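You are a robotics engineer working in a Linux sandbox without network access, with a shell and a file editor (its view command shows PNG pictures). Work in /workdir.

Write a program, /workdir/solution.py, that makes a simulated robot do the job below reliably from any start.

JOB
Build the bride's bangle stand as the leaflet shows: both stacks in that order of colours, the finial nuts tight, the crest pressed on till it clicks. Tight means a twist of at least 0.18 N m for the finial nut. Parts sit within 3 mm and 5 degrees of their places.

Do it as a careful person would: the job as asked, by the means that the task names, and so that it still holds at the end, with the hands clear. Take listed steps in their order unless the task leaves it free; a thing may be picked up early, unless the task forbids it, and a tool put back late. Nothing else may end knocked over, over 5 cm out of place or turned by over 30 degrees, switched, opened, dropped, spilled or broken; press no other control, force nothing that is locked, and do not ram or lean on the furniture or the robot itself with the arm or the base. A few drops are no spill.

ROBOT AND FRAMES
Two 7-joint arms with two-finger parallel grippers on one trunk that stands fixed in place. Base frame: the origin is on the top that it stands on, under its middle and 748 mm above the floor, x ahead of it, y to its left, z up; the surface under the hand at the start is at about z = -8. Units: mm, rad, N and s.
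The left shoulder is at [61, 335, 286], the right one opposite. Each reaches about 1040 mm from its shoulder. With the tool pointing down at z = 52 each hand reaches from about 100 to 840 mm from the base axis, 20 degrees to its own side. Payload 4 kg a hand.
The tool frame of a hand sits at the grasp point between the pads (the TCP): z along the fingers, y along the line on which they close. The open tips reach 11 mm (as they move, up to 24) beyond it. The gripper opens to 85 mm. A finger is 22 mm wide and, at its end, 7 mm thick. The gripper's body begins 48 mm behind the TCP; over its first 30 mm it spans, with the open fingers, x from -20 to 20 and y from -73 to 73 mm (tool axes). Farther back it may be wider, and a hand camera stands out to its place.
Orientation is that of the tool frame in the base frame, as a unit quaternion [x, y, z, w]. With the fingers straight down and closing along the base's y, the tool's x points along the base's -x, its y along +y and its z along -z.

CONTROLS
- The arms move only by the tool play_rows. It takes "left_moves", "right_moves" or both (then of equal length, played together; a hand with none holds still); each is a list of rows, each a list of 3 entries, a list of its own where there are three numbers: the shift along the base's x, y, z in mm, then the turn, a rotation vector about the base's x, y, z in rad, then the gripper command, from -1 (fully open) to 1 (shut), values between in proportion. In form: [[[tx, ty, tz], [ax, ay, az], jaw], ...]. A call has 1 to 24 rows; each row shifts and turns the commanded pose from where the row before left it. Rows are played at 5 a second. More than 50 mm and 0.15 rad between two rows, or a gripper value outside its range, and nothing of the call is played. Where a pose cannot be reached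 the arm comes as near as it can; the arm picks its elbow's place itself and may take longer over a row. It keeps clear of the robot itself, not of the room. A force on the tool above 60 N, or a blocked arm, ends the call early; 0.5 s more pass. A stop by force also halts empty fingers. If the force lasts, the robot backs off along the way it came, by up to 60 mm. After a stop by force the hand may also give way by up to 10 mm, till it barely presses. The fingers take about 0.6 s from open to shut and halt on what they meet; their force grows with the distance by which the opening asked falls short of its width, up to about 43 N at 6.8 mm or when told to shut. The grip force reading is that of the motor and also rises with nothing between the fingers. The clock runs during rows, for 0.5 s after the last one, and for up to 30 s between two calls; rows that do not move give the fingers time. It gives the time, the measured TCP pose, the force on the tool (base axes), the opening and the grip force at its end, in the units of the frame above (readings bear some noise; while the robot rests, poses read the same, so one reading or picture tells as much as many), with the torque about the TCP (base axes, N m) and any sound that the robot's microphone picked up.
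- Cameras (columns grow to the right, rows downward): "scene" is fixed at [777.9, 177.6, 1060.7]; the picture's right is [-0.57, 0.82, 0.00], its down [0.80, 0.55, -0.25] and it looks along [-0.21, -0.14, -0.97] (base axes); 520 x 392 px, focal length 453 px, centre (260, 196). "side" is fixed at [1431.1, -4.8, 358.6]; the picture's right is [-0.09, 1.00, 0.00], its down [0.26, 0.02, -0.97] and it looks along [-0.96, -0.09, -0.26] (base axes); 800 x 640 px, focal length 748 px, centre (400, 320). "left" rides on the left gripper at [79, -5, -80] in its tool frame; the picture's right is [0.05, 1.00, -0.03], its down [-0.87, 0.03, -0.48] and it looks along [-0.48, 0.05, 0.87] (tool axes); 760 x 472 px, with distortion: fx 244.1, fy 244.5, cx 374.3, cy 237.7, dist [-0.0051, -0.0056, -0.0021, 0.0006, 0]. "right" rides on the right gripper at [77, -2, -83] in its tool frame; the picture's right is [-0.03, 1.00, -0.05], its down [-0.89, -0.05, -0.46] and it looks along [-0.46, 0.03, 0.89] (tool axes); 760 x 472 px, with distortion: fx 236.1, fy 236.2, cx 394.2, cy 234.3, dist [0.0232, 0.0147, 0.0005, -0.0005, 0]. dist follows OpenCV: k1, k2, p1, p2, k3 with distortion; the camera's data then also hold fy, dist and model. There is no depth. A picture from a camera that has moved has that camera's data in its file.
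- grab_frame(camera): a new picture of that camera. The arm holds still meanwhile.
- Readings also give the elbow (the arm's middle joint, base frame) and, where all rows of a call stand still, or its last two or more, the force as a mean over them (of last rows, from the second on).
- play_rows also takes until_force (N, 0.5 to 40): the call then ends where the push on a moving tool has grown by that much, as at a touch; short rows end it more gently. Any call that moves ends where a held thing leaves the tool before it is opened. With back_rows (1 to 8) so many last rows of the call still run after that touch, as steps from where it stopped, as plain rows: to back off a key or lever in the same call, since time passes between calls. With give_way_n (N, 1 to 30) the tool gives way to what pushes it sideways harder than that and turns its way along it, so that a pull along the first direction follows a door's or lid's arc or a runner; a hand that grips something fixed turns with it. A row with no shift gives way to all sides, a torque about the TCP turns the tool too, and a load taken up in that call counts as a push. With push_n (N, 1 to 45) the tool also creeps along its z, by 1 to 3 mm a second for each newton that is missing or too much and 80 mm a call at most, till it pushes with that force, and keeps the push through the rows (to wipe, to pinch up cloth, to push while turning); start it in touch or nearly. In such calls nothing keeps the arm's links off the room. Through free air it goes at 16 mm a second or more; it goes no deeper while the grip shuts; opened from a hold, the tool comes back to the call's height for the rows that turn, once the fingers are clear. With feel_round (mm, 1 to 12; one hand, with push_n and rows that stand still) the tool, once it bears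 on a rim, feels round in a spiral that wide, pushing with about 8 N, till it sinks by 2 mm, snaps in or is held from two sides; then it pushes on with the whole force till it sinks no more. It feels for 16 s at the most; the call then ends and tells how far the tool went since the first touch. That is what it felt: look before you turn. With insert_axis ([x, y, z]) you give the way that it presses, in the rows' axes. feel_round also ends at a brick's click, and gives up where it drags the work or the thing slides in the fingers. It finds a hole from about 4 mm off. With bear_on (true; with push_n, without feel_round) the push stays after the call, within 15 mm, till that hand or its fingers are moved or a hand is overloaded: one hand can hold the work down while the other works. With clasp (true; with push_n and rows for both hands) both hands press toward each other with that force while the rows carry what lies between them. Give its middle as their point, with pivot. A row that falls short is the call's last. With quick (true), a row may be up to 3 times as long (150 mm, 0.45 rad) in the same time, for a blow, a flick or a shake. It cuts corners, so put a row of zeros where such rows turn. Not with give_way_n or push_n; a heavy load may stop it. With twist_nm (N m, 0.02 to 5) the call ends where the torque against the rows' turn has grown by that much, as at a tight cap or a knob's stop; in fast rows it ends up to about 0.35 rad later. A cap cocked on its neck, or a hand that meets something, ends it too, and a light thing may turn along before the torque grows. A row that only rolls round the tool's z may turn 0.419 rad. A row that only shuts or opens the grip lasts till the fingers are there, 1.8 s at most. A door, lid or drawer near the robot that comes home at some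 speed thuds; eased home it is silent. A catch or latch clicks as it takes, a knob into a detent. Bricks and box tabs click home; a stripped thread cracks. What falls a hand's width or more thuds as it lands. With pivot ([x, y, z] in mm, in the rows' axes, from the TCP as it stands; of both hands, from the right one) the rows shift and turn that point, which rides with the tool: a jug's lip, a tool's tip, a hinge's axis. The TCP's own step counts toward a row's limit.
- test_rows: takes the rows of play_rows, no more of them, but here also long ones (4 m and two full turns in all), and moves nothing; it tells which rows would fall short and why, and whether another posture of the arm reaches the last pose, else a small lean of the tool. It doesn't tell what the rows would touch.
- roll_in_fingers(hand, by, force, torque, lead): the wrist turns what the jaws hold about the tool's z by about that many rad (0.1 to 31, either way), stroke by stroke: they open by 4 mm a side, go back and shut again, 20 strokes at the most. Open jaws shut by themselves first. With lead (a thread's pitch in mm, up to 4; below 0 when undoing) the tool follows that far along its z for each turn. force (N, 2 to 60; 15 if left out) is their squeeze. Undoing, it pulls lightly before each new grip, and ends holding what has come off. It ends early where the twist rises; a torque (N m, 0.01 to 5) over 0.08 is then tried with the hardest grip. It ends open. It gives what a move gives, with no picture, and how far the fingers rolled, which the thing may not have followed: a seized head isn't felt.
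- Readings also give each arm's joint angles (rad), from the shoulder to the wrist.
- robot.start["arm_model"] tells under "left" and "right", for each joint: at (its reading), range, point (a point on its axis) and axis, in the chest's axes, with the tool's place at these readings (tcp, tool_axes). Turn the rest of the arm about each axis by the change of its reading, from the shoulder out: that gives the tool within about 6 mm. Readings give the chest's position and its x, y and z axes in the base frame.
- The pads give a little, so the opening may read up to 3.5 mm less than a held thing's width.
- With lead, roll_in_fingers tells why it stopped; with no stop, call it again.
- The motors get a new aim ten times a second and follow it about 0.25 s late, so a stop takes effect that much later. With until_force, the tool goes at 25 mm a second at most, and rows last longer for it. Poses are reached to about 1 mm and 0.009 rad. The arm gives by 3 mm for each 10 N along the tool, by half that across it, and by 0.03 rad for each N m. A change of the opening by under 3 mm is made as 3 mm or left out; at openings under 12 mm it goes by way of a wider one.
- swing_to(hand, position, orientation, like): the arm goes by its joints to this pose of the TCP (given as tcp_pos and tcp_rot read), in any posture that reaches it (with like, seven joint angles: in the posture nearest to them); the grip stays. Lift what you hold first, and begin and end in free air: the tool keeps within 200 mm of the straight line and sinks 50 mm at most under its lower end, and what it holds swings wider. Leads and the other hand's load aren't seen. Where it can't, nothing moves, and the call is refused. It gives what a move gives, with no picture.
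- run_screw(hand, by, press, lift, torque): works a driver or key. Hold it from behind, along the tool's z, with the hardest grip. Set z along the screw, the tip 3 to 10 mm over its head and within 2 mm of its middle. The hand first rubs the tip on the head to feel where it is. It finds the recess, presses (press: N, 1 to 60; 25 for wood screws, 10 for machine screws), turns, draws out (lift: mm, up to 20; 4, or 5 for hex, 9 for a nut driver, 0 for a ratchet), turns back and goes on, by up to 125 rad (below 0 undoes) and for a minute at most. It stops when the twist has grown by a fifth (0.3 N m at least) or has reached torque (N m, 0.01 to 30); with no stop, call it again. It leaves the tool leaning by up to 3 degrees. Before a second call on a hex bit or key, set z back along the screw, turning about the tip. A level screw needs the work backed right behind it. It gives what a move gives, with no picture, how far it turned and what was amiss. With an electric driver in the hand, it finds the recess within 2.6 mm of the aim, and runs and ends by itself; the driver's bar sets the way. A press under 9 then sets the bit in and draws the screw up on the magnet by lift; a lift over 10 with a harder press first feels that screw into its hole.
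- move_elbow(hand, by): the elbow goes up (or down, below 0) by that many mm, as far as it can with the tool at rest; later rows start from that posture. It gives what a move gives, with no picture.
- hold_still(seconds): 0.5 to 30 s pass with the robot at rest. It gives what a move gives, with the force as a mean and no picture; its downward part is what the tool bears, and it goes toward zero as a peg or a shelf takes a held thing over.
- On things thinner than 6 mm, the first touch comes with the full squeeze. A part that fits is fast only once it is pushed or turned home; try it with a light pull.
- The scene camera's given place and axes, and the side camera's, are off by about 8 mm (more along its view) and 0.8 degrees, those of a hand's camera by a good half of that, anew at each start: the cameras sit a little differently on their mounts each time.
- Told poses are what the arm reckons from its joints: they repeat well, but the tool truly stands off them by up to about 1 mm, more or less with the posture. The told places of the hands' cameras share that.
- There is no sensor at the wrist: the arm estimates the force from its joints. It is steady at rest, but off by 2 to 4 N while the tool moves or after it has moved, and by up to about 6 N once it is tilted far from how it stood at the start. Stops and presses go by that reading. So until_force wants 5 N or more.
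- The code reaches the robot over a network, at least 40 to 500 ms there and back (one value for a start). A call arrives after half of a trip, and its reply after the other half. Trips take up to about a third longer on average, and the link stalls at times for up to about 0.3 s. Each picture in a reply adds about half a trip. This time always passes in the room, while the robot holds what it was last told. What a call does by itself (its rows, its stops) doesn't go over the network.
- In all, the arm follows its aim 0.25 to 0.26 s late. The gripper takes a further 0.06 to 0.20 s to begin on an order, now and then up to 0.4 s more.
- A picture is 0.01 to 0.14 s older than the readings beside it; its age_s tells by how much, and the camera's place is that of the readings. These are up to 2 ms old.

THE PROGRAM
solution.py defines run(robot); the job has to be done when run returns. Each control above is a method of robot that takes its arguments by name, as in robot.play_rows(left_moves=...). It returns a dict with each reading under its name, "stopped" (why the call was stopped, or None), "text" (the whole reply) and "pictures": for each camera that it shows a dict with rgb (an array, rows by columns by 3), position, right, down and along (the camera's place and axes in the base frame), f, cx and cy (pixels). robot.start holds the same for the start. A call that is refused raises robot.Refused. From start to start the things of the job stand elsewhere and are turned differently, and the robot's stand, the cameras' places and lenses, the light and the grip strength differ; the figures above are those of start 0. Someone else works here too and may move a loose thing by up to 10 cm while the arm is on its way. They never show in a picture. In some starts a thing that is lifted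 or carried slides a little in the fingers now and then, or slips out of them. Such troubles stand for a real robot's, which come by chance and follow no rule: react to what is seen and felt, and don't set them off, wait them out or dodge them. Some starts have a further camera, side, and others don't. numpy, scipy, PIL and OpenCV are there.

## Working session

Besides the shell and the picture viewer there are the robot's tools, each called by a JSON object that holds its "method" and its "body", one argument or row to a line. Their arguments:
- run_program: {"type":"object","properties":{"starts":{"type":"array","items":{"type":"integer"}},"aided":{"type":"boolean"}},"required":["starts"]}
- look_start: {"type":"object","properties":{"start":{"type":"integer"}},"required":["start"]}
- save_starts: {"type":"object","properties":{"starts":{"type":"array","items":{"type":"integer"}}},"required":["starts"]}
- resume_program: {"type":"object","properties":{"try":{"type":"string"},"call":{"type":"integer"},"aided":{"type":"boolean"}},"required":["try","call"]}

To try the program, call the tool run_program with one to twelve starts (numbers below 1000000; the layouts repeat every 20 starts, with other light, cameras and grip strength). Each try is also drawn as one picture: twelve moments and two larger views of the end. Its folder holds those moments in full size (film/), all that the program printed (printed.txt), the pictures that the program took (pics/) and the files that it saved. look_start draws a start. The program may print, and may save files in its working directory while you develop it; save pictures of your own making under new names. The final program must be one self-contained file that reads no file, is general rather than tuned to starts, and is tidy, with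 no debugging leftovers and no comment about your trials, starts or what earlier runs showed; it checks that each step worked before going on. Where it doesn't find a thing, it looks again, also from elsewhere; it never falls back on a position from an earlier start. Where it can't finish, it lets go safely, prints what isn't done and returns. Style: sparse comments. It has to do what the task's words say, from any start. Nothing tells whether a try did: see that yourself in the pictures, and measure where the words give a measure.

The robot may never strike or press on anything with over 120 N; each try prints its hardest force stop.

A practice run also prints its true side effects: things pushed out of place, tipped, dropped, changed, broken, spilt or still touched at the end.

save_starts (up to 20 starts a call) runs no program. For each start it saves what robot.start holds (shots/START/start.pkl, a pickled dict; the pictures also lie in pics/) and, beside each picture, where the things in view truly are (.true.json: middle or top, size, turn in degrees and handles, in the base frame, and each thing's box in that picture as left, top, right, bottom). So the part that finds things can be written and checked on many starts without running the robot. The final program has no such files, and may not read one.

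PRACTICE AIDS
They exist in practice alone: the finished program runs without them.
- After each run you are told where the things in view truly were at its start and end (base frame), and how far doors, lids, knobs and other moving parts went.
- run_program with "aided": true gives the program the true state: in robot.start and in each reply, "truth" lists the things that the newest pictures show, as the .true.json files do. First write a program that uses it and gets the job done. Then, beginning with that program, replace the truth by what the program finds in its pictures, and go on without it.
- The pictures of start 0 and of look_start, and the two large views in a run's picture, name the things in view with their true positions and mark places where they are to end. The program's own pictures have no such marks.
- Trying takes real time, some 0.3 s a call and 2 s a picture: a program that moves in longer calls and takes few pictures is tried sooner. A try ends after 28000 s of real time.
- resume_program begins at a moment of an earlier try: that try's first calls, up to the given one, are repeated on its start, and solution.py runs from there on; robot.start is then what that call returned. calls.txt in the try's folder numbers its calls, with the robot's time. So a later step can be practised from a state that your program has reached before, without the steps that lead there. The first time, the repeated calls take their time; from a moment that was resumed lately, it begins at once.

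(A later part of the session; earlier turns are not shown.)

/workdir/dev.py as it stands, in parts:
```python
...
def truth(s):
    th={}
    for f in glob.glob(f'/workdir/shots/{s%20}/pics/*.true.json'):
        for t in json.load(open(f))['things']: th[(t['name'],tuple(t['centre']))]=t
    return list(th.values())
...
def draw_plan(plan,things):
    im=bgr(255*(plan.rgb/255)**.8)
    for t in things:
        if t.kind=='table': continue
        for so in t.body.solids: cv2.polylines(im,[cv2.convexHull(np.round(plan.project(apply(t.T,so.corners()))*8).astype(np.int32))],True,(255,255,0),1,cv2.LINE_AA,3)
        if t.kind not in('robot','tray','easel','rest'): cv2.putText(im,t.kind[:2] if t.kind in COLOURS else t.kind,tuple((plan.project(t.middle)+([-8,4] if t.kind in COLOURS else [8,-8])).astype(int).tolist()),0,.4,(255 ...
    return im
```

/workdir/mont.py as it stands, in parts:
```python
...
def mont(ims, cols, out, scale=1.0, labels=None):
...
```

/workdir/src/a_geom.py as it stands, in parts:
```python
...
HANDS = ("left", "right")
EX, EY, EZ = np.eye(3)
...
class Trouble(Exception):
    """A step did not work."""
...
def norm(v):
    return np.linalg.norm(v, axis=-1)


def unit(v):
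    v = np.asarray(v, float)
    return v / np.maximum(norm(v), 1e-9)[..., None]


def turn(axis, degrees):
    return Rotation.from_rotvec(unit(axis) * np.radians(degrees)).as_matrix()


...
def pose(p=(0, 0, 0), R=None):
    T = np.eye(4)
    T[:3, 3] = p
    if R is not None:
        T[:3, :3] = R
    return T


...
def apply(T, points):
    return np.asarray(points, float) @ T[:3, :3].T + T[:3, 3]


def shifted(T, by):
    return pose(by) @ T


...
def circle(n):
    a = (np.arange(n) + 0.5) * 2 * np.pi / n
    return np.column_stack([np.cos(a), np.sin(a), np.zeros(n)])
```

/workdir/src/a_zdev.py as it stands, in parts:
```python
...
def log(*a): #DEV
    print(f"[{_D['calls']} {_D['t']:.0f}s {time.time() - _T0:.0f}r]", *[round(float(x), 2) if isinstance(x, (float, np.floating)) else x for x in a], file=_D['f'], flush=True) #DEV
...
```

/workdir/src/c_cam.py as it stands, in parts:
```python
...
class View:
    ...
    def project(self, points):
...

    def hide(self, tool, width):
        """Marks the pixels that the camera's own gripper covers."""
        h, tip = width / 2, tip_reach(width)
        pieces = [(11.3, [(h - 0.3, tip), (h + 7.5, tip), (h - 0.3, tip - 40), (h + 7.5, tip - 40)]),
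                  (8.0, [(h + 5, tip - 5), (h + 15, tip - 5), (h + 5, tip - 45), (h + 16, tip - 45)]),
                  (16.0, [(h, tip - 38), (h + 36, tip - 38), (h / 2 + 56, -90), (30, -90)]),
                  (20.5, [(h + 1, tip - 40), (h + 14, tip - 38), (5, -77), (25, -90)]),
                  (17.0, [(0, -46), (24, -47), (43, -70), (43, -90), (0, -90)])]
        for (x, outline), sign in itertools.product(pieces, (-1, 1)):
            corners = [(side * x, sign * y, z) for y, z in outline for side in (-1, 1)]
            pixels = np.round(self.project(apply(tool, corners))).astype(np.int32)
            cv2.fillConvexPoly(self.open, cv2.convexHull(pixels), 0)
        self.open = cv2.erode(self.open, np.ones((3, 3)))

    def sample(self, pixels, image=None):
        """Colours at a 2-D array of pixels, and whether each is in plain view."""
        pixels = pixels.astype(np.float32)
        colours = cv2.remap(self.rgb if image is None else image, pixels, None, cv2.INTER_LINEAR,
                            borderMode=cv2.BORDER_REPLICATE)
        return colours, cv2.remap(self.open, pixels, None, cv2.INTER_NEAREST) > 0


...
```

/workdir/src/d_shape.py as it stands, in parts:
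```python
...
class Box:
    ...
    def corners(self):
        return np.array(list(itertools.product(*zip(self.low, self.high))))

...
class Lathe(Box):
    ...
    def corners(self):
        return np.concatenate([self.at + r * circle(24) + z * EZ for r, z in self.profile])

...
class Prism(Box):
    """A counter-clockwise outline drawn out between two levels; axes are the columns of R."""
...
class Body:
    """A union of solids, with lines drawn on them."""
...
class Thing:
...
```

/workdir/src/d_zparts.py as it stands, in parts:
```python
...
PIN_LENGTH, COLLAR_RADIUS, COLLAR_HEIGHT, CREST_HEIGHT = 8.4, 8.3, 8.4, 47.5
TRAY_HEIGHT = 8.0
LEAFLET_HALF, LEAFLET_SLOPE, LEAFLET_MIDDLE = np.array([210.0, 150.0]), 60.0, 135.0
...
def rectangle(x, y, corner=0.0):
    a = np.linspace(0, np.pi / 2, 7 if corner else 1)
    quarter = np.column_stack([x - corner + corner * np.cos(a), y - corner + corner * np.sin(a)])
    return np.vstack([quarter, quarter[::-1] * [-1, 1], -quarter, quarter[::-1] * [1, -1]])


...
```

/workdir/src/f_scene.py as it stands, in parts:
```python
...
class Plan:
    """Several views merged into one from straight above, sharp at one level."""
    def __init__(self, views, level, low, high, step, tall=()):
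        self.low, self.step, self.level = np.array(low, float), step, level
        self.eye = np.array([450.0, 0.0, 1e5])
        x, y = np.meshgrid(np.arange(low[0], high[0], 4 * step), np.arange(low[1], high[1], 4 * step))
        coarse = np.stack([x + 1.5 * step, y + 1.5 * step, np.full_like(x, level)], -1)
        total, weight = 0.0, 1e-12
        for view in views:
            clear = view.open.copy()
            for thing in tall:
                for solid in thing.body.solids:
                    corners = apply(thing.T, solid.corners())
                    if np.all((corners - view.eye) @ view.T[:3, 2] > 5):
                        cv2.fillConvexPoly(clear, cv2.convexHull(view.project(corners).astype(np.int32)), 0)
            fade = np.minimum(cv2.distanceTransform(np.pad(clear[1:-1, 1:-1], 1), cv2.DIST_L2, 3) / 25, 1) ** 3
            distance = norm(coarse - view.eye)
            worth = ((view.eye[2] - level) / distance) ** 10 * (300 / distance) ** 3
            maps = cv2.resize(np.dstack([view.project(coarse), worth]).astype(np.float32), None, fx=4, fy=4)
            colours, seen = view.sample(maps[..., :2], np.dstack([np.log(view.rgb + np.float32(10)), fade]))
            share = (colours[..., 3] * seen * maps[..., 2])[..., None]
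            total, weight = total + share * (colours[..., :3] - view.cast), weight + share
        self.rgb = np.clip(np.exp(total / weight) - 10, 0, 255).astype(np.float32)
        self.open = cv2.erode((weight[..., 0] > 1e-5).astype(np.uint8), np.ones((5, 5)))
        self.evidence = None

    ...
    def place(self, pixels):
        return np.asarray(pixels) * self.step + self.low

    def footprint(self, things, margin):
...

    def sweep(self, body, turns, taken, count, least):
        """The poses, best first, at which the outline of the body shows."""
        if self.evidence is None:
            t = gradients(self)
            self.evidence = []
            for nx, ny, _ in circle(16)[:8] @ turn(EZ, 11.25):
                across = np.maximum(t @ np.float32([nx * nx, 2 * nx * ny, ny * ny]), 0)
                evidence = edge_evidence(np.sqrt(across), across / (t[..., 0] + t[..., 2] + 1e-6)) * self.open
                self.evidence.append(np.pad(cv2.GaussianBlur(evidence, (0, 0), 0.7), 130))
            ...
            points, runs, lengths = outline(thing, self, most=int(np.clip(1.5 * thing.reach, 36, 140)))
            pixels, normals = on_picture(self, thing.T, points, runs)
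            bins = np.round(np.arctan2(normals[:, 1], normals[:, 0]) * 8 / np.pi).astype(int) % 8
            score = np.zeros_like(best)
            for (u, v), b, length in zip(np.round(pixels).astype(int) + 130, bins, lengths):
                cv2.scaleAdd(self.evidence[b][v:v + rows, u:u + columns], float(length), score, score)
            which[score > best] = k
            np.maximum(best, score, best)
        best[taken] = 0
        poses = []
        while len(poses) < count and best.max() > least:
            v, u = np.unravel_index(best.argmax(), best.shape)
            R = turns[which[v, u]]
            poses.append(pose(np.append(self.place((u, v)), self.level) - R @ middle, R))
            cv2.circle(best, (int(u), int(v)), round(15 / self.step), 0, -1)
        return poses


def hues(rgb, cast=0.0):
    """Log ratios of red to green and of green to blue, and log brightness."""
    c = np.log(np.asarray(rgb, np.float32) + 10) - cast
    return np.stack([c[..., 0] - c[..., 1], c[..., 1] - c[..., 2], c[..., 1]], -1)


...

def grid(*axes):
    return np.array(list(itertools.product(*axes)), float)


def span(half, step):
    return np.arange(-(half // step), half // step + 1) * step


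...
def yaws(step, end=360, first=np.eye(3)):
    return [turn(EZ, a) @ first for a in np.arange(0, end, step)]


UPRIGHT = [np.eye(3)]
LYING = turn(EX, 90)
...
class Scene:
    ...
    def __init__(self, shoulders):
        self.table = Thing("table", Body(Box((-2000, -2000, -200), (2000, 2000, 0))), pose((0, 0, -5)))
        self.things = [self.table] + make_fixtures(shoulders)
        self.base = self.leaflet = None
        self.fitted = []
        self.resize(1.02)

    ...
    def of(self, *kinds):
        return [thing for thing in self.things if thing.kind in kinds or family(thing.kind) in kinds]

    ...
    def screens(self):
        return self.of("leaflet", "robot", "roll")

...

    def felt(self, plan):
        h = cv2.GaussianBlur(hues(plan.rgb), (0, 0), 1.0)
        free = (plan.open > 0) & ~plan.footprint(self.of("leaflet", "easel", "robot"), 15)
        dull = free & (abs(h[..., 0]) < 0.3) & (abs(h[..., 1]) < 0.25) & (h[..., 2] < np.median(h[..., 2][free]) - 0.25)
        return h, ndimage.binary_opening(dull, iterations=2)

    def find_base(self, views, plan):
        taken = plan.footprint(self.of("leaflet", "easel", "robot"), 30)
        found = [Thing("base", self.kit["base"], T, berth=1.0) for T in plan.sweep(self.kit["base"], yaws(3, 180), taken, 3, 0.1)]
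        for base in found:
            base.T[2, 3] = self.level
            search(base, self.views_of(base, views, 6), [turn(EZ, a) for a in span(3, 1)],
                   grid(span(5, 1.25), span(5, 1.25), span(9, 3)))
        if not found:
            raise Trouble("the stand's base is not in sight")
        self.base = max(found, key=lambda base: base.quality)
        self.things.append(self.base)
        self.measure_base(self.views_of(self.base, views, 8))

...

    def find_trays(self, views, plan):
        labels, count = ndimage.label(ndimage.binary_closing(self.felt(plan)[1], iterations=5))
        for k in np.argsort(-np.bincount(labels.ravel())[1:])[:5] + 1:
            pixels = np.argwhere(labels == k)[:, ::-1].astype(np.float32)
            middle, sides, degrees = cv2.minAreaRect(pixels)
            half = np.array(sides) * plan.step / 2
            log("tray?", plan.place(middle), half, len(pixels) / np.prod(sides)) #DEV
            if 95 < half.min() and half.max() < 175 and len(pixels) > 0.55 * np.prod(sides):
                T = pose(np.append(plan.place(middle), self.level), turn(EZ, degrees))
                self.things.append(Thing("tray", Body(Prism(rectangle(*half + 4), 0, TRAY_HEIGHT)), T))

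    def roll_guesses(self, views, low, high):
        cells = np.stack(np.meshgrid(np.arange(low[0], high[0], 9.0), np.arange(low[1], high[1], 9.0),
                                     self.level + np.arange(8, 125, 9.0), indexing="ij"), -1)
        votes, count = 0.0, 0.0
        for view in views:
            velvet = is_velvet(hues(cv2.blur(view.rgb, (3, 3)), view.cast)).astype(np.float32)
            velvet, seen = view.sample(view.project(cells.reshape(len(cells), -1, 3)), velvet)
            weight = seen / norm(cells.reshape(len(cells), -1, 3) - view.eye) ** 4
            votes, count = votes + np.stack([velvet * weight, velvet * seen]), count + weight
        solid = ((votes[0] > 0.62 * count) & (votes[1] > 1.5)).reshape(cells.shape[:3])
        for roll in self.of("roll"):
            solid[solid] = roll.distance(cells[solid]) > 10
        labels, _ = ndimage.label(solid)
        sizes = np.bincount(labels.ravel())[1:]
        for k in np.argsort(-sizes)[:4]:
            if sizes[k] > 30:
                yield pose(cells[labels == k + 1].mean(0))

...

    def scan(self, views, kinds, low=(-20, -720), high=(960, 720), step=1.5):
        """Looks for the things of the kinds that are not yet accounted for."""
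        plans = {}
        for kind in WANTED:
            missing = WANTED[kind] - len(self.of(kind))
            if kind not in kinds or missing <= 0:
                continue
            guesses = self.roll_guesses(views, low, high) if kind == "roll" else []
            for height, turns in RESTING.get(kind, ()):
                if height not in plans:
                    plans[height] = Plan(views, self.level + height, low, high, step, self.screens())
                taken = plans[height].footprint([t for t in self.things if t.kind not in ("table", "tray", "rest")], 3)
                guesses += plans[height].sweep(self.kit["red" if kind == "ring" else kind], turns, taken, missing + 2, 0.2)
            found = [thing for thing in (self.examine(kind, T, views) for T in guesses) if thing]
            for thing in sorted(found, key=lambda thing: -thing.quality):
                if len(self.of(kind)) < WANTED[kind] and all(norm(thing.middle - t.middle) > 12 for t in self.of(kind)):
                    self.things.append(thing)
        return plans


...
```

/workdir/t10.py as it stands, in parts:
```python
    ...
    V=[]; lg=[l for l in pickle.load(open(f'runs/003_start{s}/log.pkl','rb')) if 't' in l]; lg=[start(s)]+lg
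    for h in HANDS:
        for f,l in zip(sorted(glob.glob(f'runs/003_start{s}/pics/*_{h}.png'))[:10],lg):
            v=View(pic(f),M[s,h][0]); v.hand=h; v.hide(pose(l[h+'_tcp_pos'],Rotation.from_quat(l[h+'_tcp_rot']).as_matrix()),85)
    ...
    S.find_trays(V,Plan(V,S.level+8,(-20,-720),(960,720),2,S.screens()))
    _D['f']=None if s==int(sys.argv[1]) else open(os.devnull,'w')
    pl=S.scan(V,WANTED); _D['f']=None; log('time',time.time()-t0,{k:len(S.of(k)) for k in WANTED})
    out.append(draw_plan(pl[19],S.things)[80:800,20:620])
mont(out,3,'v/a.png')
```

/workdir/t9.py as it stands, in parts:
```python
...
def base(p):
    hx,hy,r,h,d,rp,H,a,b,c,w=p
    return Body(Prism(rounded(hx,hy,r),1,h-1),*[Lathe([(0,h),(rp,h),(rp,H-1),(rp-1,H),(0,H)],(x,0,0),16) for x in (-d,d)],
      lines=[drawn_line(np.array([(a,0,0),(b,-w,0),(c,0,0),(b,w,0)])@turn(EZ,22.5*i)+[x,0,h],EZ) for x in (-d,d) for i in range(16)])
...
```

View /workdir/v/a.png

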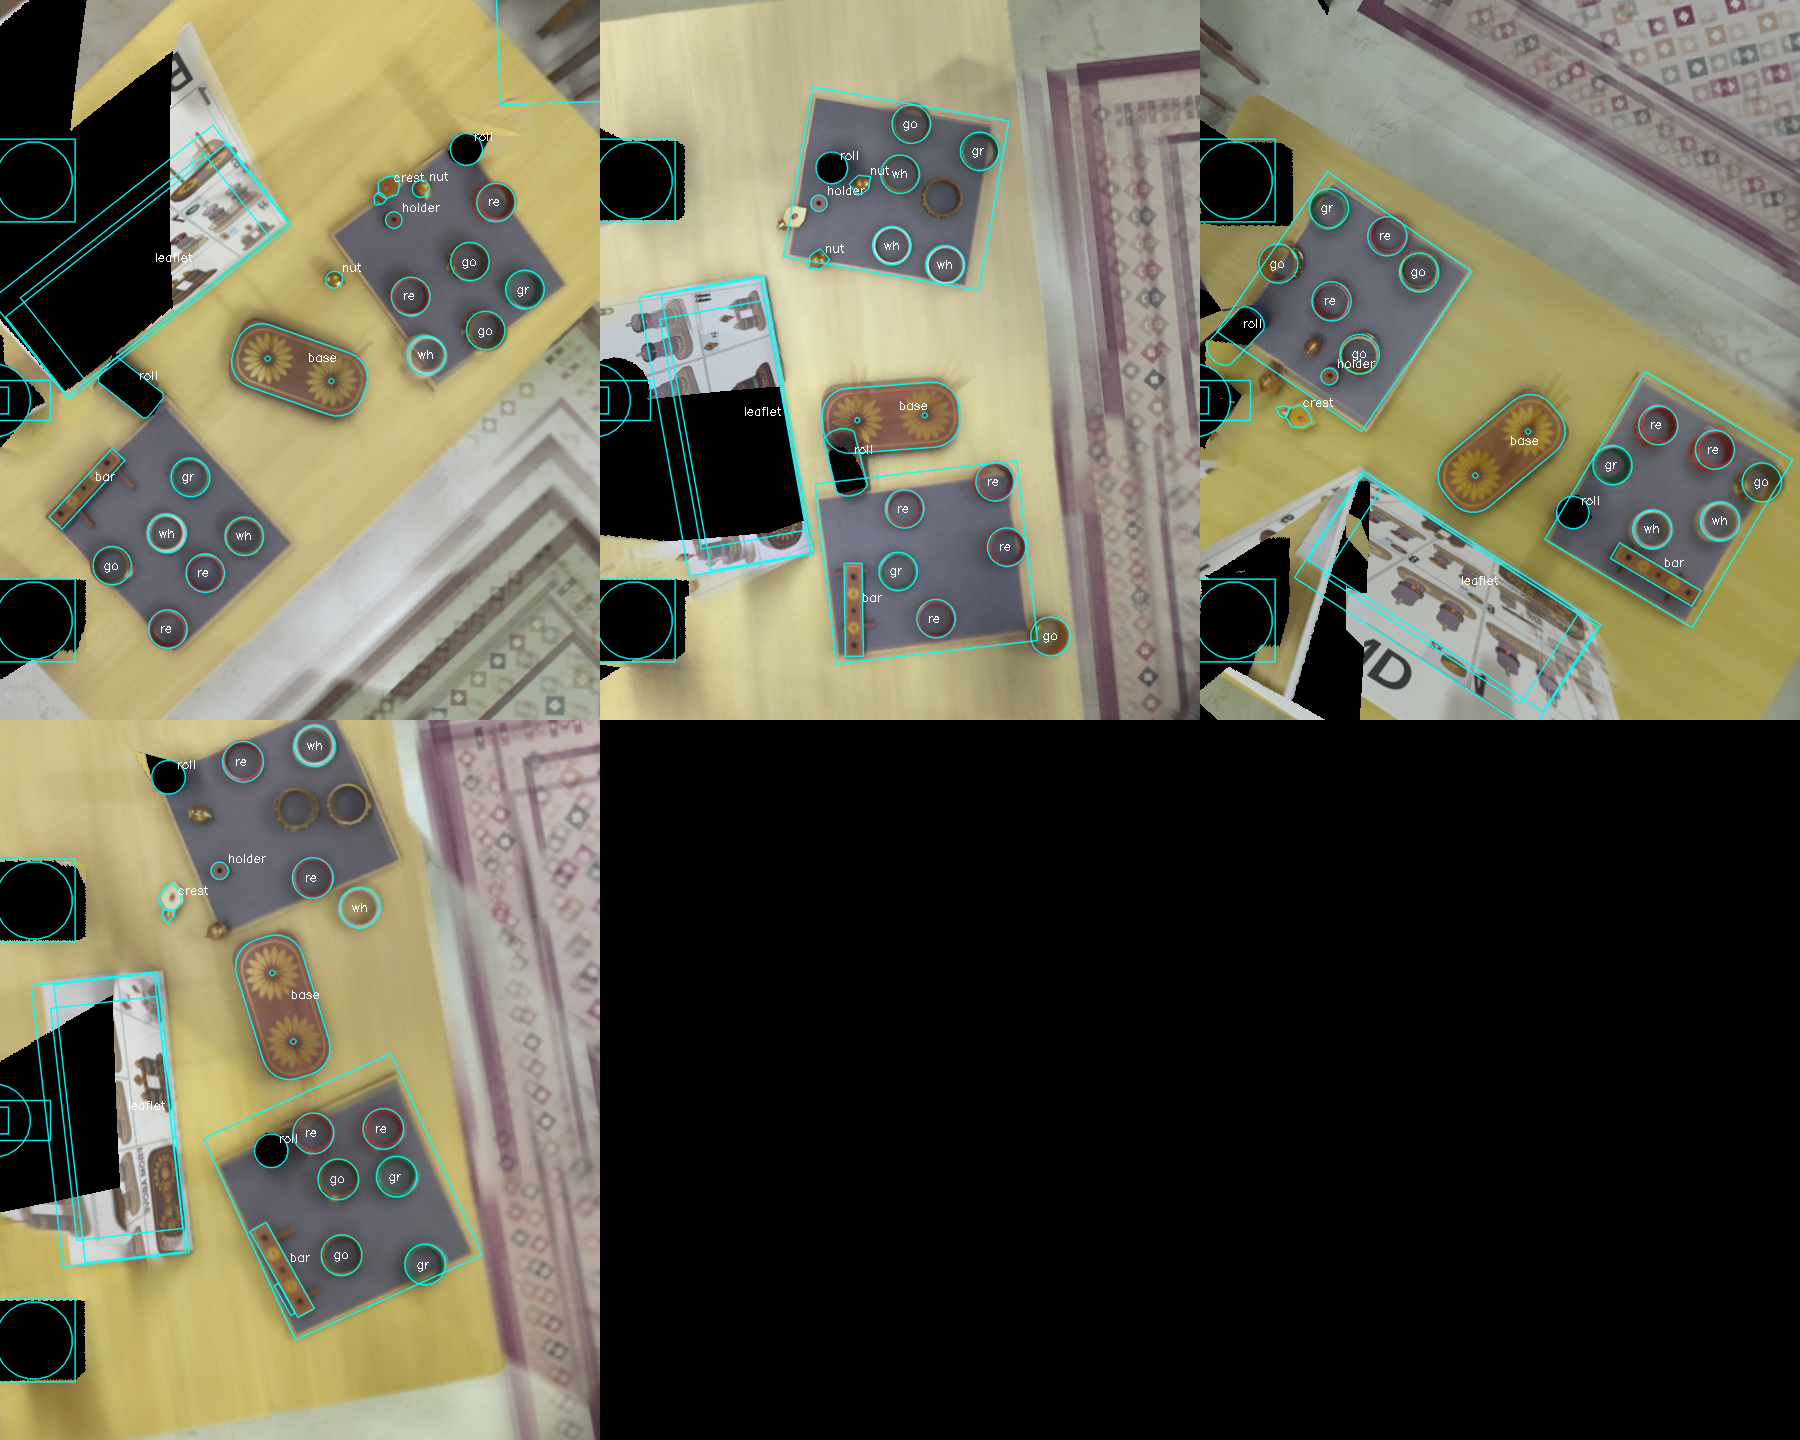

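```bash
cd /workdir && python3 - <<'E'
import re
s=open('src/f_scene.py').read()
old=s[s.index("            for thing in tall:\n                for solid in thing.body.solids:\n                    corners"):s.index("            fade = ")]
s=s.replace(old,"""            for thing in tall:
                for solid in thing.body.solids:
                    view.blot(clear, apply(thing.T, solid.corners()))
""")
old=s[s.index("    def felt(self, plan):"):s.index("    def find_base(")]
s=s.replace(old,'''    def felt_spots(self, views):
        """Places where the trays' felt shows inside bangles."""
        plan = Plan(views, self.level + 19, *AREA, 2.0, self.screens())
        rings = plan.sweep(self.kit["red"], UPRIGHT, plan.footprint(self.of("leaflet", "robot"), 20), 9, 0.2)
        if len(rings) < 3:
            raise Trouble("the bangles are not in sight")
        return np.concatenate([T[:3, 3] - 11 * EZ + 8 * circle(6) for T in rings])

''')
old=s[s.index("    def find_trays("):s.index("    def roll_guesses(")]
s=s.replace(old,'''    def find_trays(self, plan):
        h = cv2.GaussianBlur(hues(plan.rgb), (0, 0), 0.8) - hues(FELT)
        felt = (plan.open > 0) & (norm(h[..., :2]) < 0.11) & (abs(h[..., 2] + 0.15) < 0.45)
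        labels, _ = ndimage.label(ndimage.binary_opening(ndimage.binary_closing(felt, iterations=3), iterations=6))
        found = []
        for k in np.argsort(-np.bincount(labels.ravel())[1:])[:4] + 1:
            points = plan.place(np.argwhere(ndimage.binary_dilation(labels == k, iterations=6) & felt | (labels == k))[:, ::-1])
            worth, T, half = max((best_rectangle(points, R, plan.step) for R in yaws(0.5, 90)), key=lambda r: r[0])
            log("tray?", T[:2, 3], half, worth) #DEV
            if 90 < half.min() and half.max() < 175 and norm(T[:3, 3] - self.base.p) < 480:
                found.append(Thing("tray", Body(Prism(rectangle(*half + 5), 0, TRAY_HEIGHT)), shifted(T, self.level * EZ),
                                   quality=worth))
        self.things += sorted(found, key=lambda tray: -tray.quality)[:2]

    def find_table(self, plan):
        """Outlines the table top by the colour that it has round the base."""
        h = cv2.GaussianBlur(hues(plan.rgb), (0, 0), 1.5)
        trays = plan.footprint(self.of("tray"), 4)
        round_base = plan.footprint([self.base], 50) & ~plan.footprint([self.base], 20) & ~trays & (plan.open > 0)
        wood = (plan.open > 0) & (norm((h - np.median(h[round_base], 0)) * [1, 0.7, 0.15]) < 0.09)
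        labels, _ = ndimage.label(ndimage.binary_opening(wood, iterations=4) | trays | round_base)
        pixels = np.argwhere(np.isin(labels, labels[round_base | trays]))[:, ::-1]
        self.top = plan.place(cv2.convexHull(pixels.astype(np.int32))[:, 0])

''')
s=s.replace('''def grid(*axes):''','''def best_rectangle(points, R, step):
    """The rectangle turned by R that the points, a step apart, fill best: worth, pose, half sides."""
    local = points @ R[:2, :2]
    ends = []
    for values in np.sort(local.T):
        gain = np.arange(len(values)) - 0.45 * len(values) / (2 * np.ptp(np.percentile(values, (25, 75)))) * values
        half = len(values) // 2
        ends.append((values[gain[:half].argmin()], values[half + gain[half:].argmax()]))
    low, high = np.transpose(ends)
    worth = np.all((local >= low) & (local <= high), 1).sum() - 0.45 * np.prod(high - low) / step ** 2
    return worth, pose(R[:, :2] @ (low + high) / 2, R), (high - low) / 2


def colour_cast(views, felt):
    """A camera's colour cast, from spots of felt."""
    seen = []
    for view in views:
        colours, shown = view.sample(view.project(felt)[None])
        seen.append(colours[shown & (unit(view.eye - felt)[:, 2] > 0.65)])
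    return np.float32(np.log((np.median(np.concatenate(seen), 0) + 10) / (FELT + 10)))


def grid(*axes):''')
s=s.replace('''UPRIGHT = [np.eye(3)]''','''AREA = np.array([-40.0, -740.0]), np.array([980.0, 740.0])
FELT = np.array([76.0, 76.0, 83.0])
UPRIGHT = [np.eye(3)]''')
s=s.replace("self.base = self.leaflet = None","self.base = self.leaflet = self.top = None")
s=s.replace("low=(-20, -720), high=(960, 720), step=1.5","low=AREA[0], high=AREA[1], step=1.5")
s=s.replace('''"rest")], 3)
''','''"rest")], 3)
                taken |= plans[height].outside(self.top)
''')
s=s.replace('''    def sweep(self''','''    def outside(self, corners):
        return cv2.fillConvexPoly(np.ones_like(self.open), np.round(self.project(corners)).astype(np.int32), 0) > 0

    def sweep(self''')
open('src/f_scene.py','w').write(s)
s=open('src/c_cam.py').read()
s=s.replace('''    def hide(self''','''    def blot(self, mask, corners):
        """Clears the pixels of the mask that a convex solid covers."""
        depth = (corners - self.eye) @ self.T[:3, 2] - 20
        front, back = depth > 0, depth <= 0
        if front.any():
            share = (depth[front, None] / (depth[front, None] - depth[back]))[..., None]
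            cuts = corners[front, None] * (1 - share) + corners[back] * share
            pixels = self.project(np.vstack([corners[front], cuts.reshape(-1, 3)]))
            cv2.fillConvexPoly(mask, cv2.convexHull(np.round(pixels).astype(np.int32)), 0)

    def hide(self''')
s=s.replace('''            pixels = np.round(self.project(apply(tool, corners))).astype(np.int32)
            cv2.fillConvexPoly(self.open, cv2.convexHull(pixels), 0)
''','''            self.blot(self.open, apply(tool, corners))
''')
open('src/c_cam.py','w').write(s)
s=open('t10.py').read()
old=s[s.index("    for h in HANDS:\n        vs="):s.index("    _D['f']=None if")]
s=s.replace(old,'''    fs=S.felt_spots(V)
    for h in HANDS:
        vs=[v for v in V if v.hand==h]; c=colour_cast(vs,fs); log(h,c)
        for v in vs: v.cast=c
    S.scan(V,['roll'])
    S.find_base(V,Plan(V,S.level+18,*AREA,2,S.screens())); log('base',S.base.p,S.size,S.base.quality,[t for t in truth(s) if 'base' in t['name']][0]['centre'])
    P=Plan(V,S.level+8,*AREA,2,S.screens()); S.find_trays(P); S.find_table(P)
''').replace("out.append(draw_plan(pl[19],S.things)[80:800,20:620])","im=draw_plan(pl[19],S.things); cv2.polylines(im,[pl[19].project(S.top).astype(np.int32)],True,(0,0,255),2); out.append(im)").replace("mont(out,3,'v/a.png')","mont(out,4,'v/a.png',.6)")
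open('t10.py','w').write(s)
E
time python3 t10.py 99 2>&1 | grep -v 'seen roll' | tail -50
```

```text
[0 0s 1r] leaf [ 229.96 -195.37  128.37] 0.82
[0 0s 1r] left [-0.11 -0.23 -0.37]
[0 0s 1r] right [-0.12 -0.31 -0.47]
[0 0s 6r] base [458.56 -45.94  -8.78] 1.0 0.49 [459.0, -46.0, 59.0]
[0 0s 6r] tray? [265.33 198.54] [134.39 120.73] 5523.23
[0 0s 7r] tray? [ 683.89 -218.67] [121.54 118.53] 4078.97
[0 0s 7r] tray? [315. 260.] [19. 18.] 179.1
[0 0s 7r] tray? [259.5 346.5] [18.38 14.85] 151.15
[0 0s 12r] time 11.93 {'roll': 2, 'ring': 12, 'bar': 1, 'crest': 1, 'holder': 1, 'nut': 2, 'rest': 0}
[0 0s 13r] leaf [213.7   35.4  127.64] 0.83
[0 0s 14r] left [-0.11 -0.26 -0.34]
[0 0s 14r] right [-0.03 -0.11 -0.24]
[0 0s 19r] base [445.73  25.99  -9.44] 1.01 0.44 [445.0, 27.0, 58.0]
[0 0s 19r] tray? [ 446.09 -315.66] [134.04 120.06] 4851.84
[0 0s 19r] tray? [496.88 247.67] [117.73 142.53] 4303.77
[0 0s 19r] tray? [458. 258.] [16.97 18.38] 177.6
[0 0s 19r] tray? [516.01 331.  ] [17.07 18.09] 165.07
[0 0s 25r] time 12.35 {'roll': 2, 'ring': 11, 'bar': 1, 'crest': 0, 'holder': 1, 'nut': 2, 'rest': 0}
[0 0s 26r] leaf [388.83 288.38 126.64] 0.48
[0 0s 26r] left [ 0.12 -0.01 -0.2 ]
[0 0s 26r] right [ 0.05 -0.01 -0.2 ]
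[0 0s 30r] base [461.74  79.4   -4.43] 1.02 0.46 [462.0, 79.0, 62.0]
[0 0s 31r] tray? [ 227.51 -135.81] [121.17 126.15] 3673.83
[0 0s 31r] tray? [701.41 167.32] [108.94  93.14] 2349.94
[0 0s 31r] tray? [ 290. -248.] [19.8  16.97] 168.8
[0 0s 31r] tray? [754.5  37.5] [16.97 24.75] 152.0
[0 0s 36r] time 11.07 {'roll': 2, 'ring': 12, 'bar': 1, 'crest': 1, 'holder': 1, 'nut': 2, 'rest': 0}
[0 0s 38r] leaf [189.46  -3.66 124.39] 0.53
[0 0s 38r] left [-0.14 -0.18 -0.39]
[0 0s 38r] right [ 0.03 -0.12 -0.34]
[0 0s 43r] base [ 433.5  -169.76  -10.71] 1.06 0.43 [434.0, -170.0, 61.0]
[0 0s 43r] tray? [ 424.68 -453.08] [126.7  142.32] 5499.68
[0 0s 43r] tray? [494.5 165.5] [124.45  67.18] 2438.0
[0 0s 43r] tray? [546.21  29.4 ] [49.65 14.8 ] 323.39
[0 0s 43r] tray? [527. 201.] [19. 19.] 198.55
[0 0s 50r] time 12.92 {'roll': 2, 'ring': 10, 'bar': 0, 'crest': 1, 'holder': 1, 'nut': 1, 'rest': 0}
real	0m50.064s
user	0m50.670s
sys	0m0.923s
```

View /workdir/v/a.png

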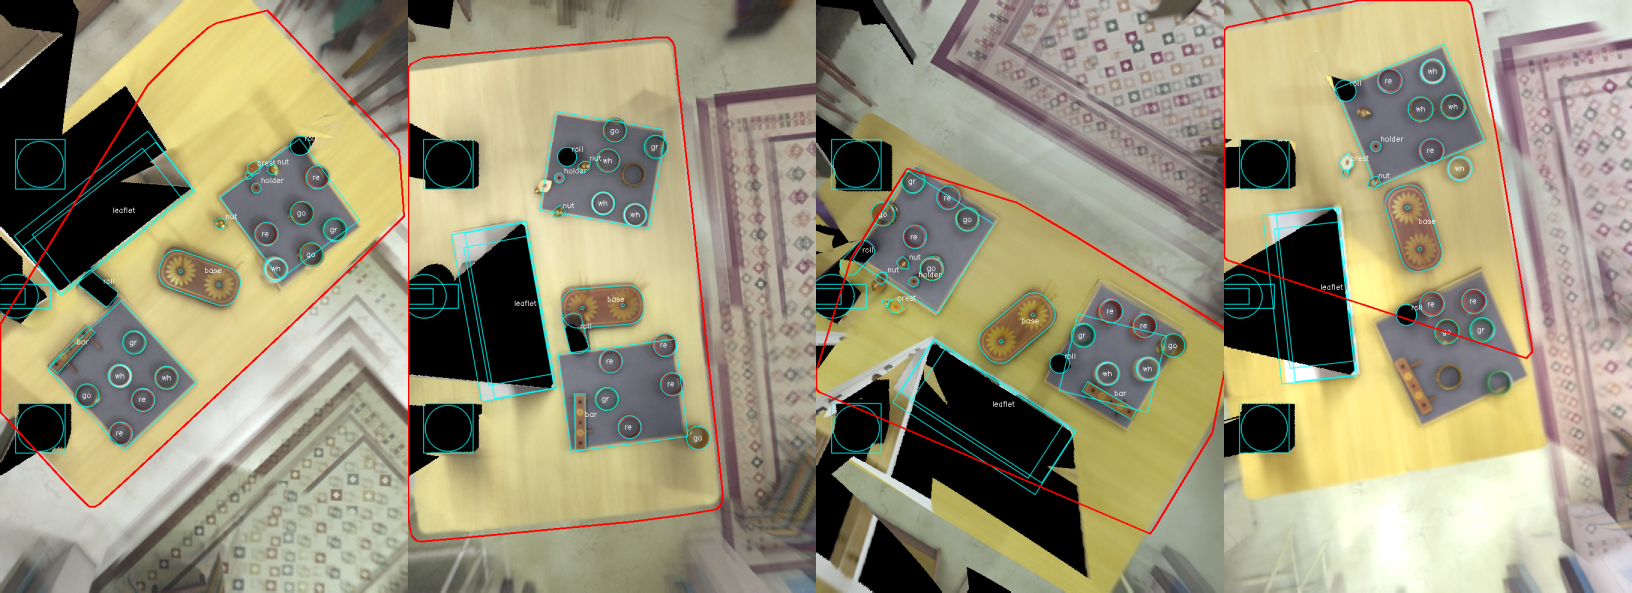

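```bash
cd /workdir && python3 - <<'E'
s=open('src/f_scene.py').read()
old=s[s.index("    def find_trays("):s.index("    def roll_guesses(")]
s=s.replace(old,'''    def find_trays(self, plan):
        """Finds both trays as felt amid wood, and outlines the table top."""
        h = (cv2.GaussianBlur(hues(plan.rgb), (0, 0), 0.7) - hues(FELT)) * np.float32([1, 1, 0.3])
        beside = h[plan.footprint([self.base], 70) & ~plan.footprint([self.base], 20) & (plan.open > 0)]
        wood = np.median(beside[norm(beside) > 0.2], 0)
        share = h @ wood / (wood @ wood)
        plain = (plan.open > 0) & (norm(h - share[..., None] * wood) < 0.16 + 0.3 * np.maximum(-h[..., 2], 0))
        felt = np.float32(np.clip((0.4 - share) / 0.25, -1, 1) * plain)
        labels, _ = ndimage.label(ndimage.binary_opening(plain & (share > 0.7), iterations=5))
        top = np.isin(labels, labels[plan.footprint([self.base], 250) & (labels > 0)])
        for _ in range(2):
            middle, degrees, half = best_rectangle(felt, plan.project(self.base.p), TRAY_HALF * self.size / plan.step)
            T = pose(np.append(plan.place(middle), self.level), turn(EZ, degrees))
            tray = Thing("tray", Body(Prism(rectangle(*half * plan.step + 4.5), 0, TRAY_HEIGHT)), T)
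            inside = plan.footprint([tray], 1)
            log("tray", T[:2, 3], degrees, half * plan.step / self.size, felt[inside].mean()) #DEV
            if felt[inside].mean() > 0.3:
                self.things.append(tray)
            felt[inside] = -1
        top |= plan.footprint(self.of("tray", "base"), 40)
        self.top = plan.place(cv2.convexHull(np.argwhere(top)[:, ::-1].astype(np.int32))[:, 0])

''')
old=s[s.index("def best_rectangle("):s.index("def colour_cast(")]
s=s.replace(old,'''def best_rectangle(worth, near, half):
    """The rectangle of about that size that holds the most worth: middle, turn and half sides, in pixels."""
    def upright(middle, degrees, reach):
        R = turn(EZ, degrees)[:2, :2]
        return R, cv2.warpAffine(worth, np.column_stack([R, middle - R @ [reach, reach]]), (2 * reach + 1,) * 2,
                                 flags=cv2.INTER_LINEAR | cv2.WARP_INVERSE_MAP)

    def rough(degrees):
        reach = int(4.2 * half.max())
        R, image = upright(near, degrees, reach)
        inner, outer = (cv2.boxFilter(image, -1, tuple((k * half).astype(int)), normalize=False) for k in (2, 2.3))
        _, best, _, at = cv2.minMaxLoc(2 * inner - outer)
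        return best, near + R @ (np.array(at) - reach), degrees

    def fine(middle, degrees):
        reach = int(1.15 * half.max())
        R, image = upright(middle, degrees, reach)
        at = np.arange(-reach, reach + 1)
        total, ends = 0.0, []
        for h, across, rows in zip(half, half[::-1], (image, image.T)):
            gain = np.cumsum(rows[abs(at) < 0.93 * across].sum(0))
            ends.append([np.argmax(np.where(abs(sign * at - h) < 0.13 * h, sign * gain, -np.inf)) for sign in (-1, 1)])
            total += np.diff(gain[ends[-1]])[0]
        return total, middle + R @ (at[ends].mean(1) + 0.5), degrees, np.ptp(at[ends], axis=1) / 2

    _, middle, degrees = max(map(rough, range(0, 180, 4)), key=lambda found: found[0])
    return max((fine(middle, degrees + more) for more in span(6, 0.3)), key=lambda found: found[0])[1:]


''')
s=s.replace('''                taken |= plans[height].outside(self.top)
''','''                taken = np.maximum(taken, 0.4 * plans[height].outside(self.top))
''').replace("        best[taken] = 0\n","        best *= 1 - np.float32(taken)\n")
open('src/f_scene.py','w').write(s)
s=open('src/d_zparts.py').read()
s=s.replace("TRAY_HEIGHT = 8.0","TRAY_HALF, TRAY_HEIGHT = np.array([136.0, 120.0]), 8.0")
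open('src/d_zparts.py','w').write(s)
E
time python3 t10.py 99 2>&1 | grep -v 'seen roll' | egrep 'tray|time|Error|line'
```

```text
[0 0s 7r] tray [261.06 195.13] 47.1 [141.34 122.43] 0.69
[0 0s 7r] tray [ 691.   -209.71] 53.5 [134.38 120.44] 0.66
  File "/workdir/t10.py", line 18, in <module>
    P=Plan(V,S.level+8,*AREA,2,S.screens()); S.find_trays(P); S.find_table(P)
AttributeError: 'Scene' object has no attribute 'find_table'. Did you mean: 'find_base'?
real	0m7.387s
user	0m7.501s
sys	0m0.288s
```

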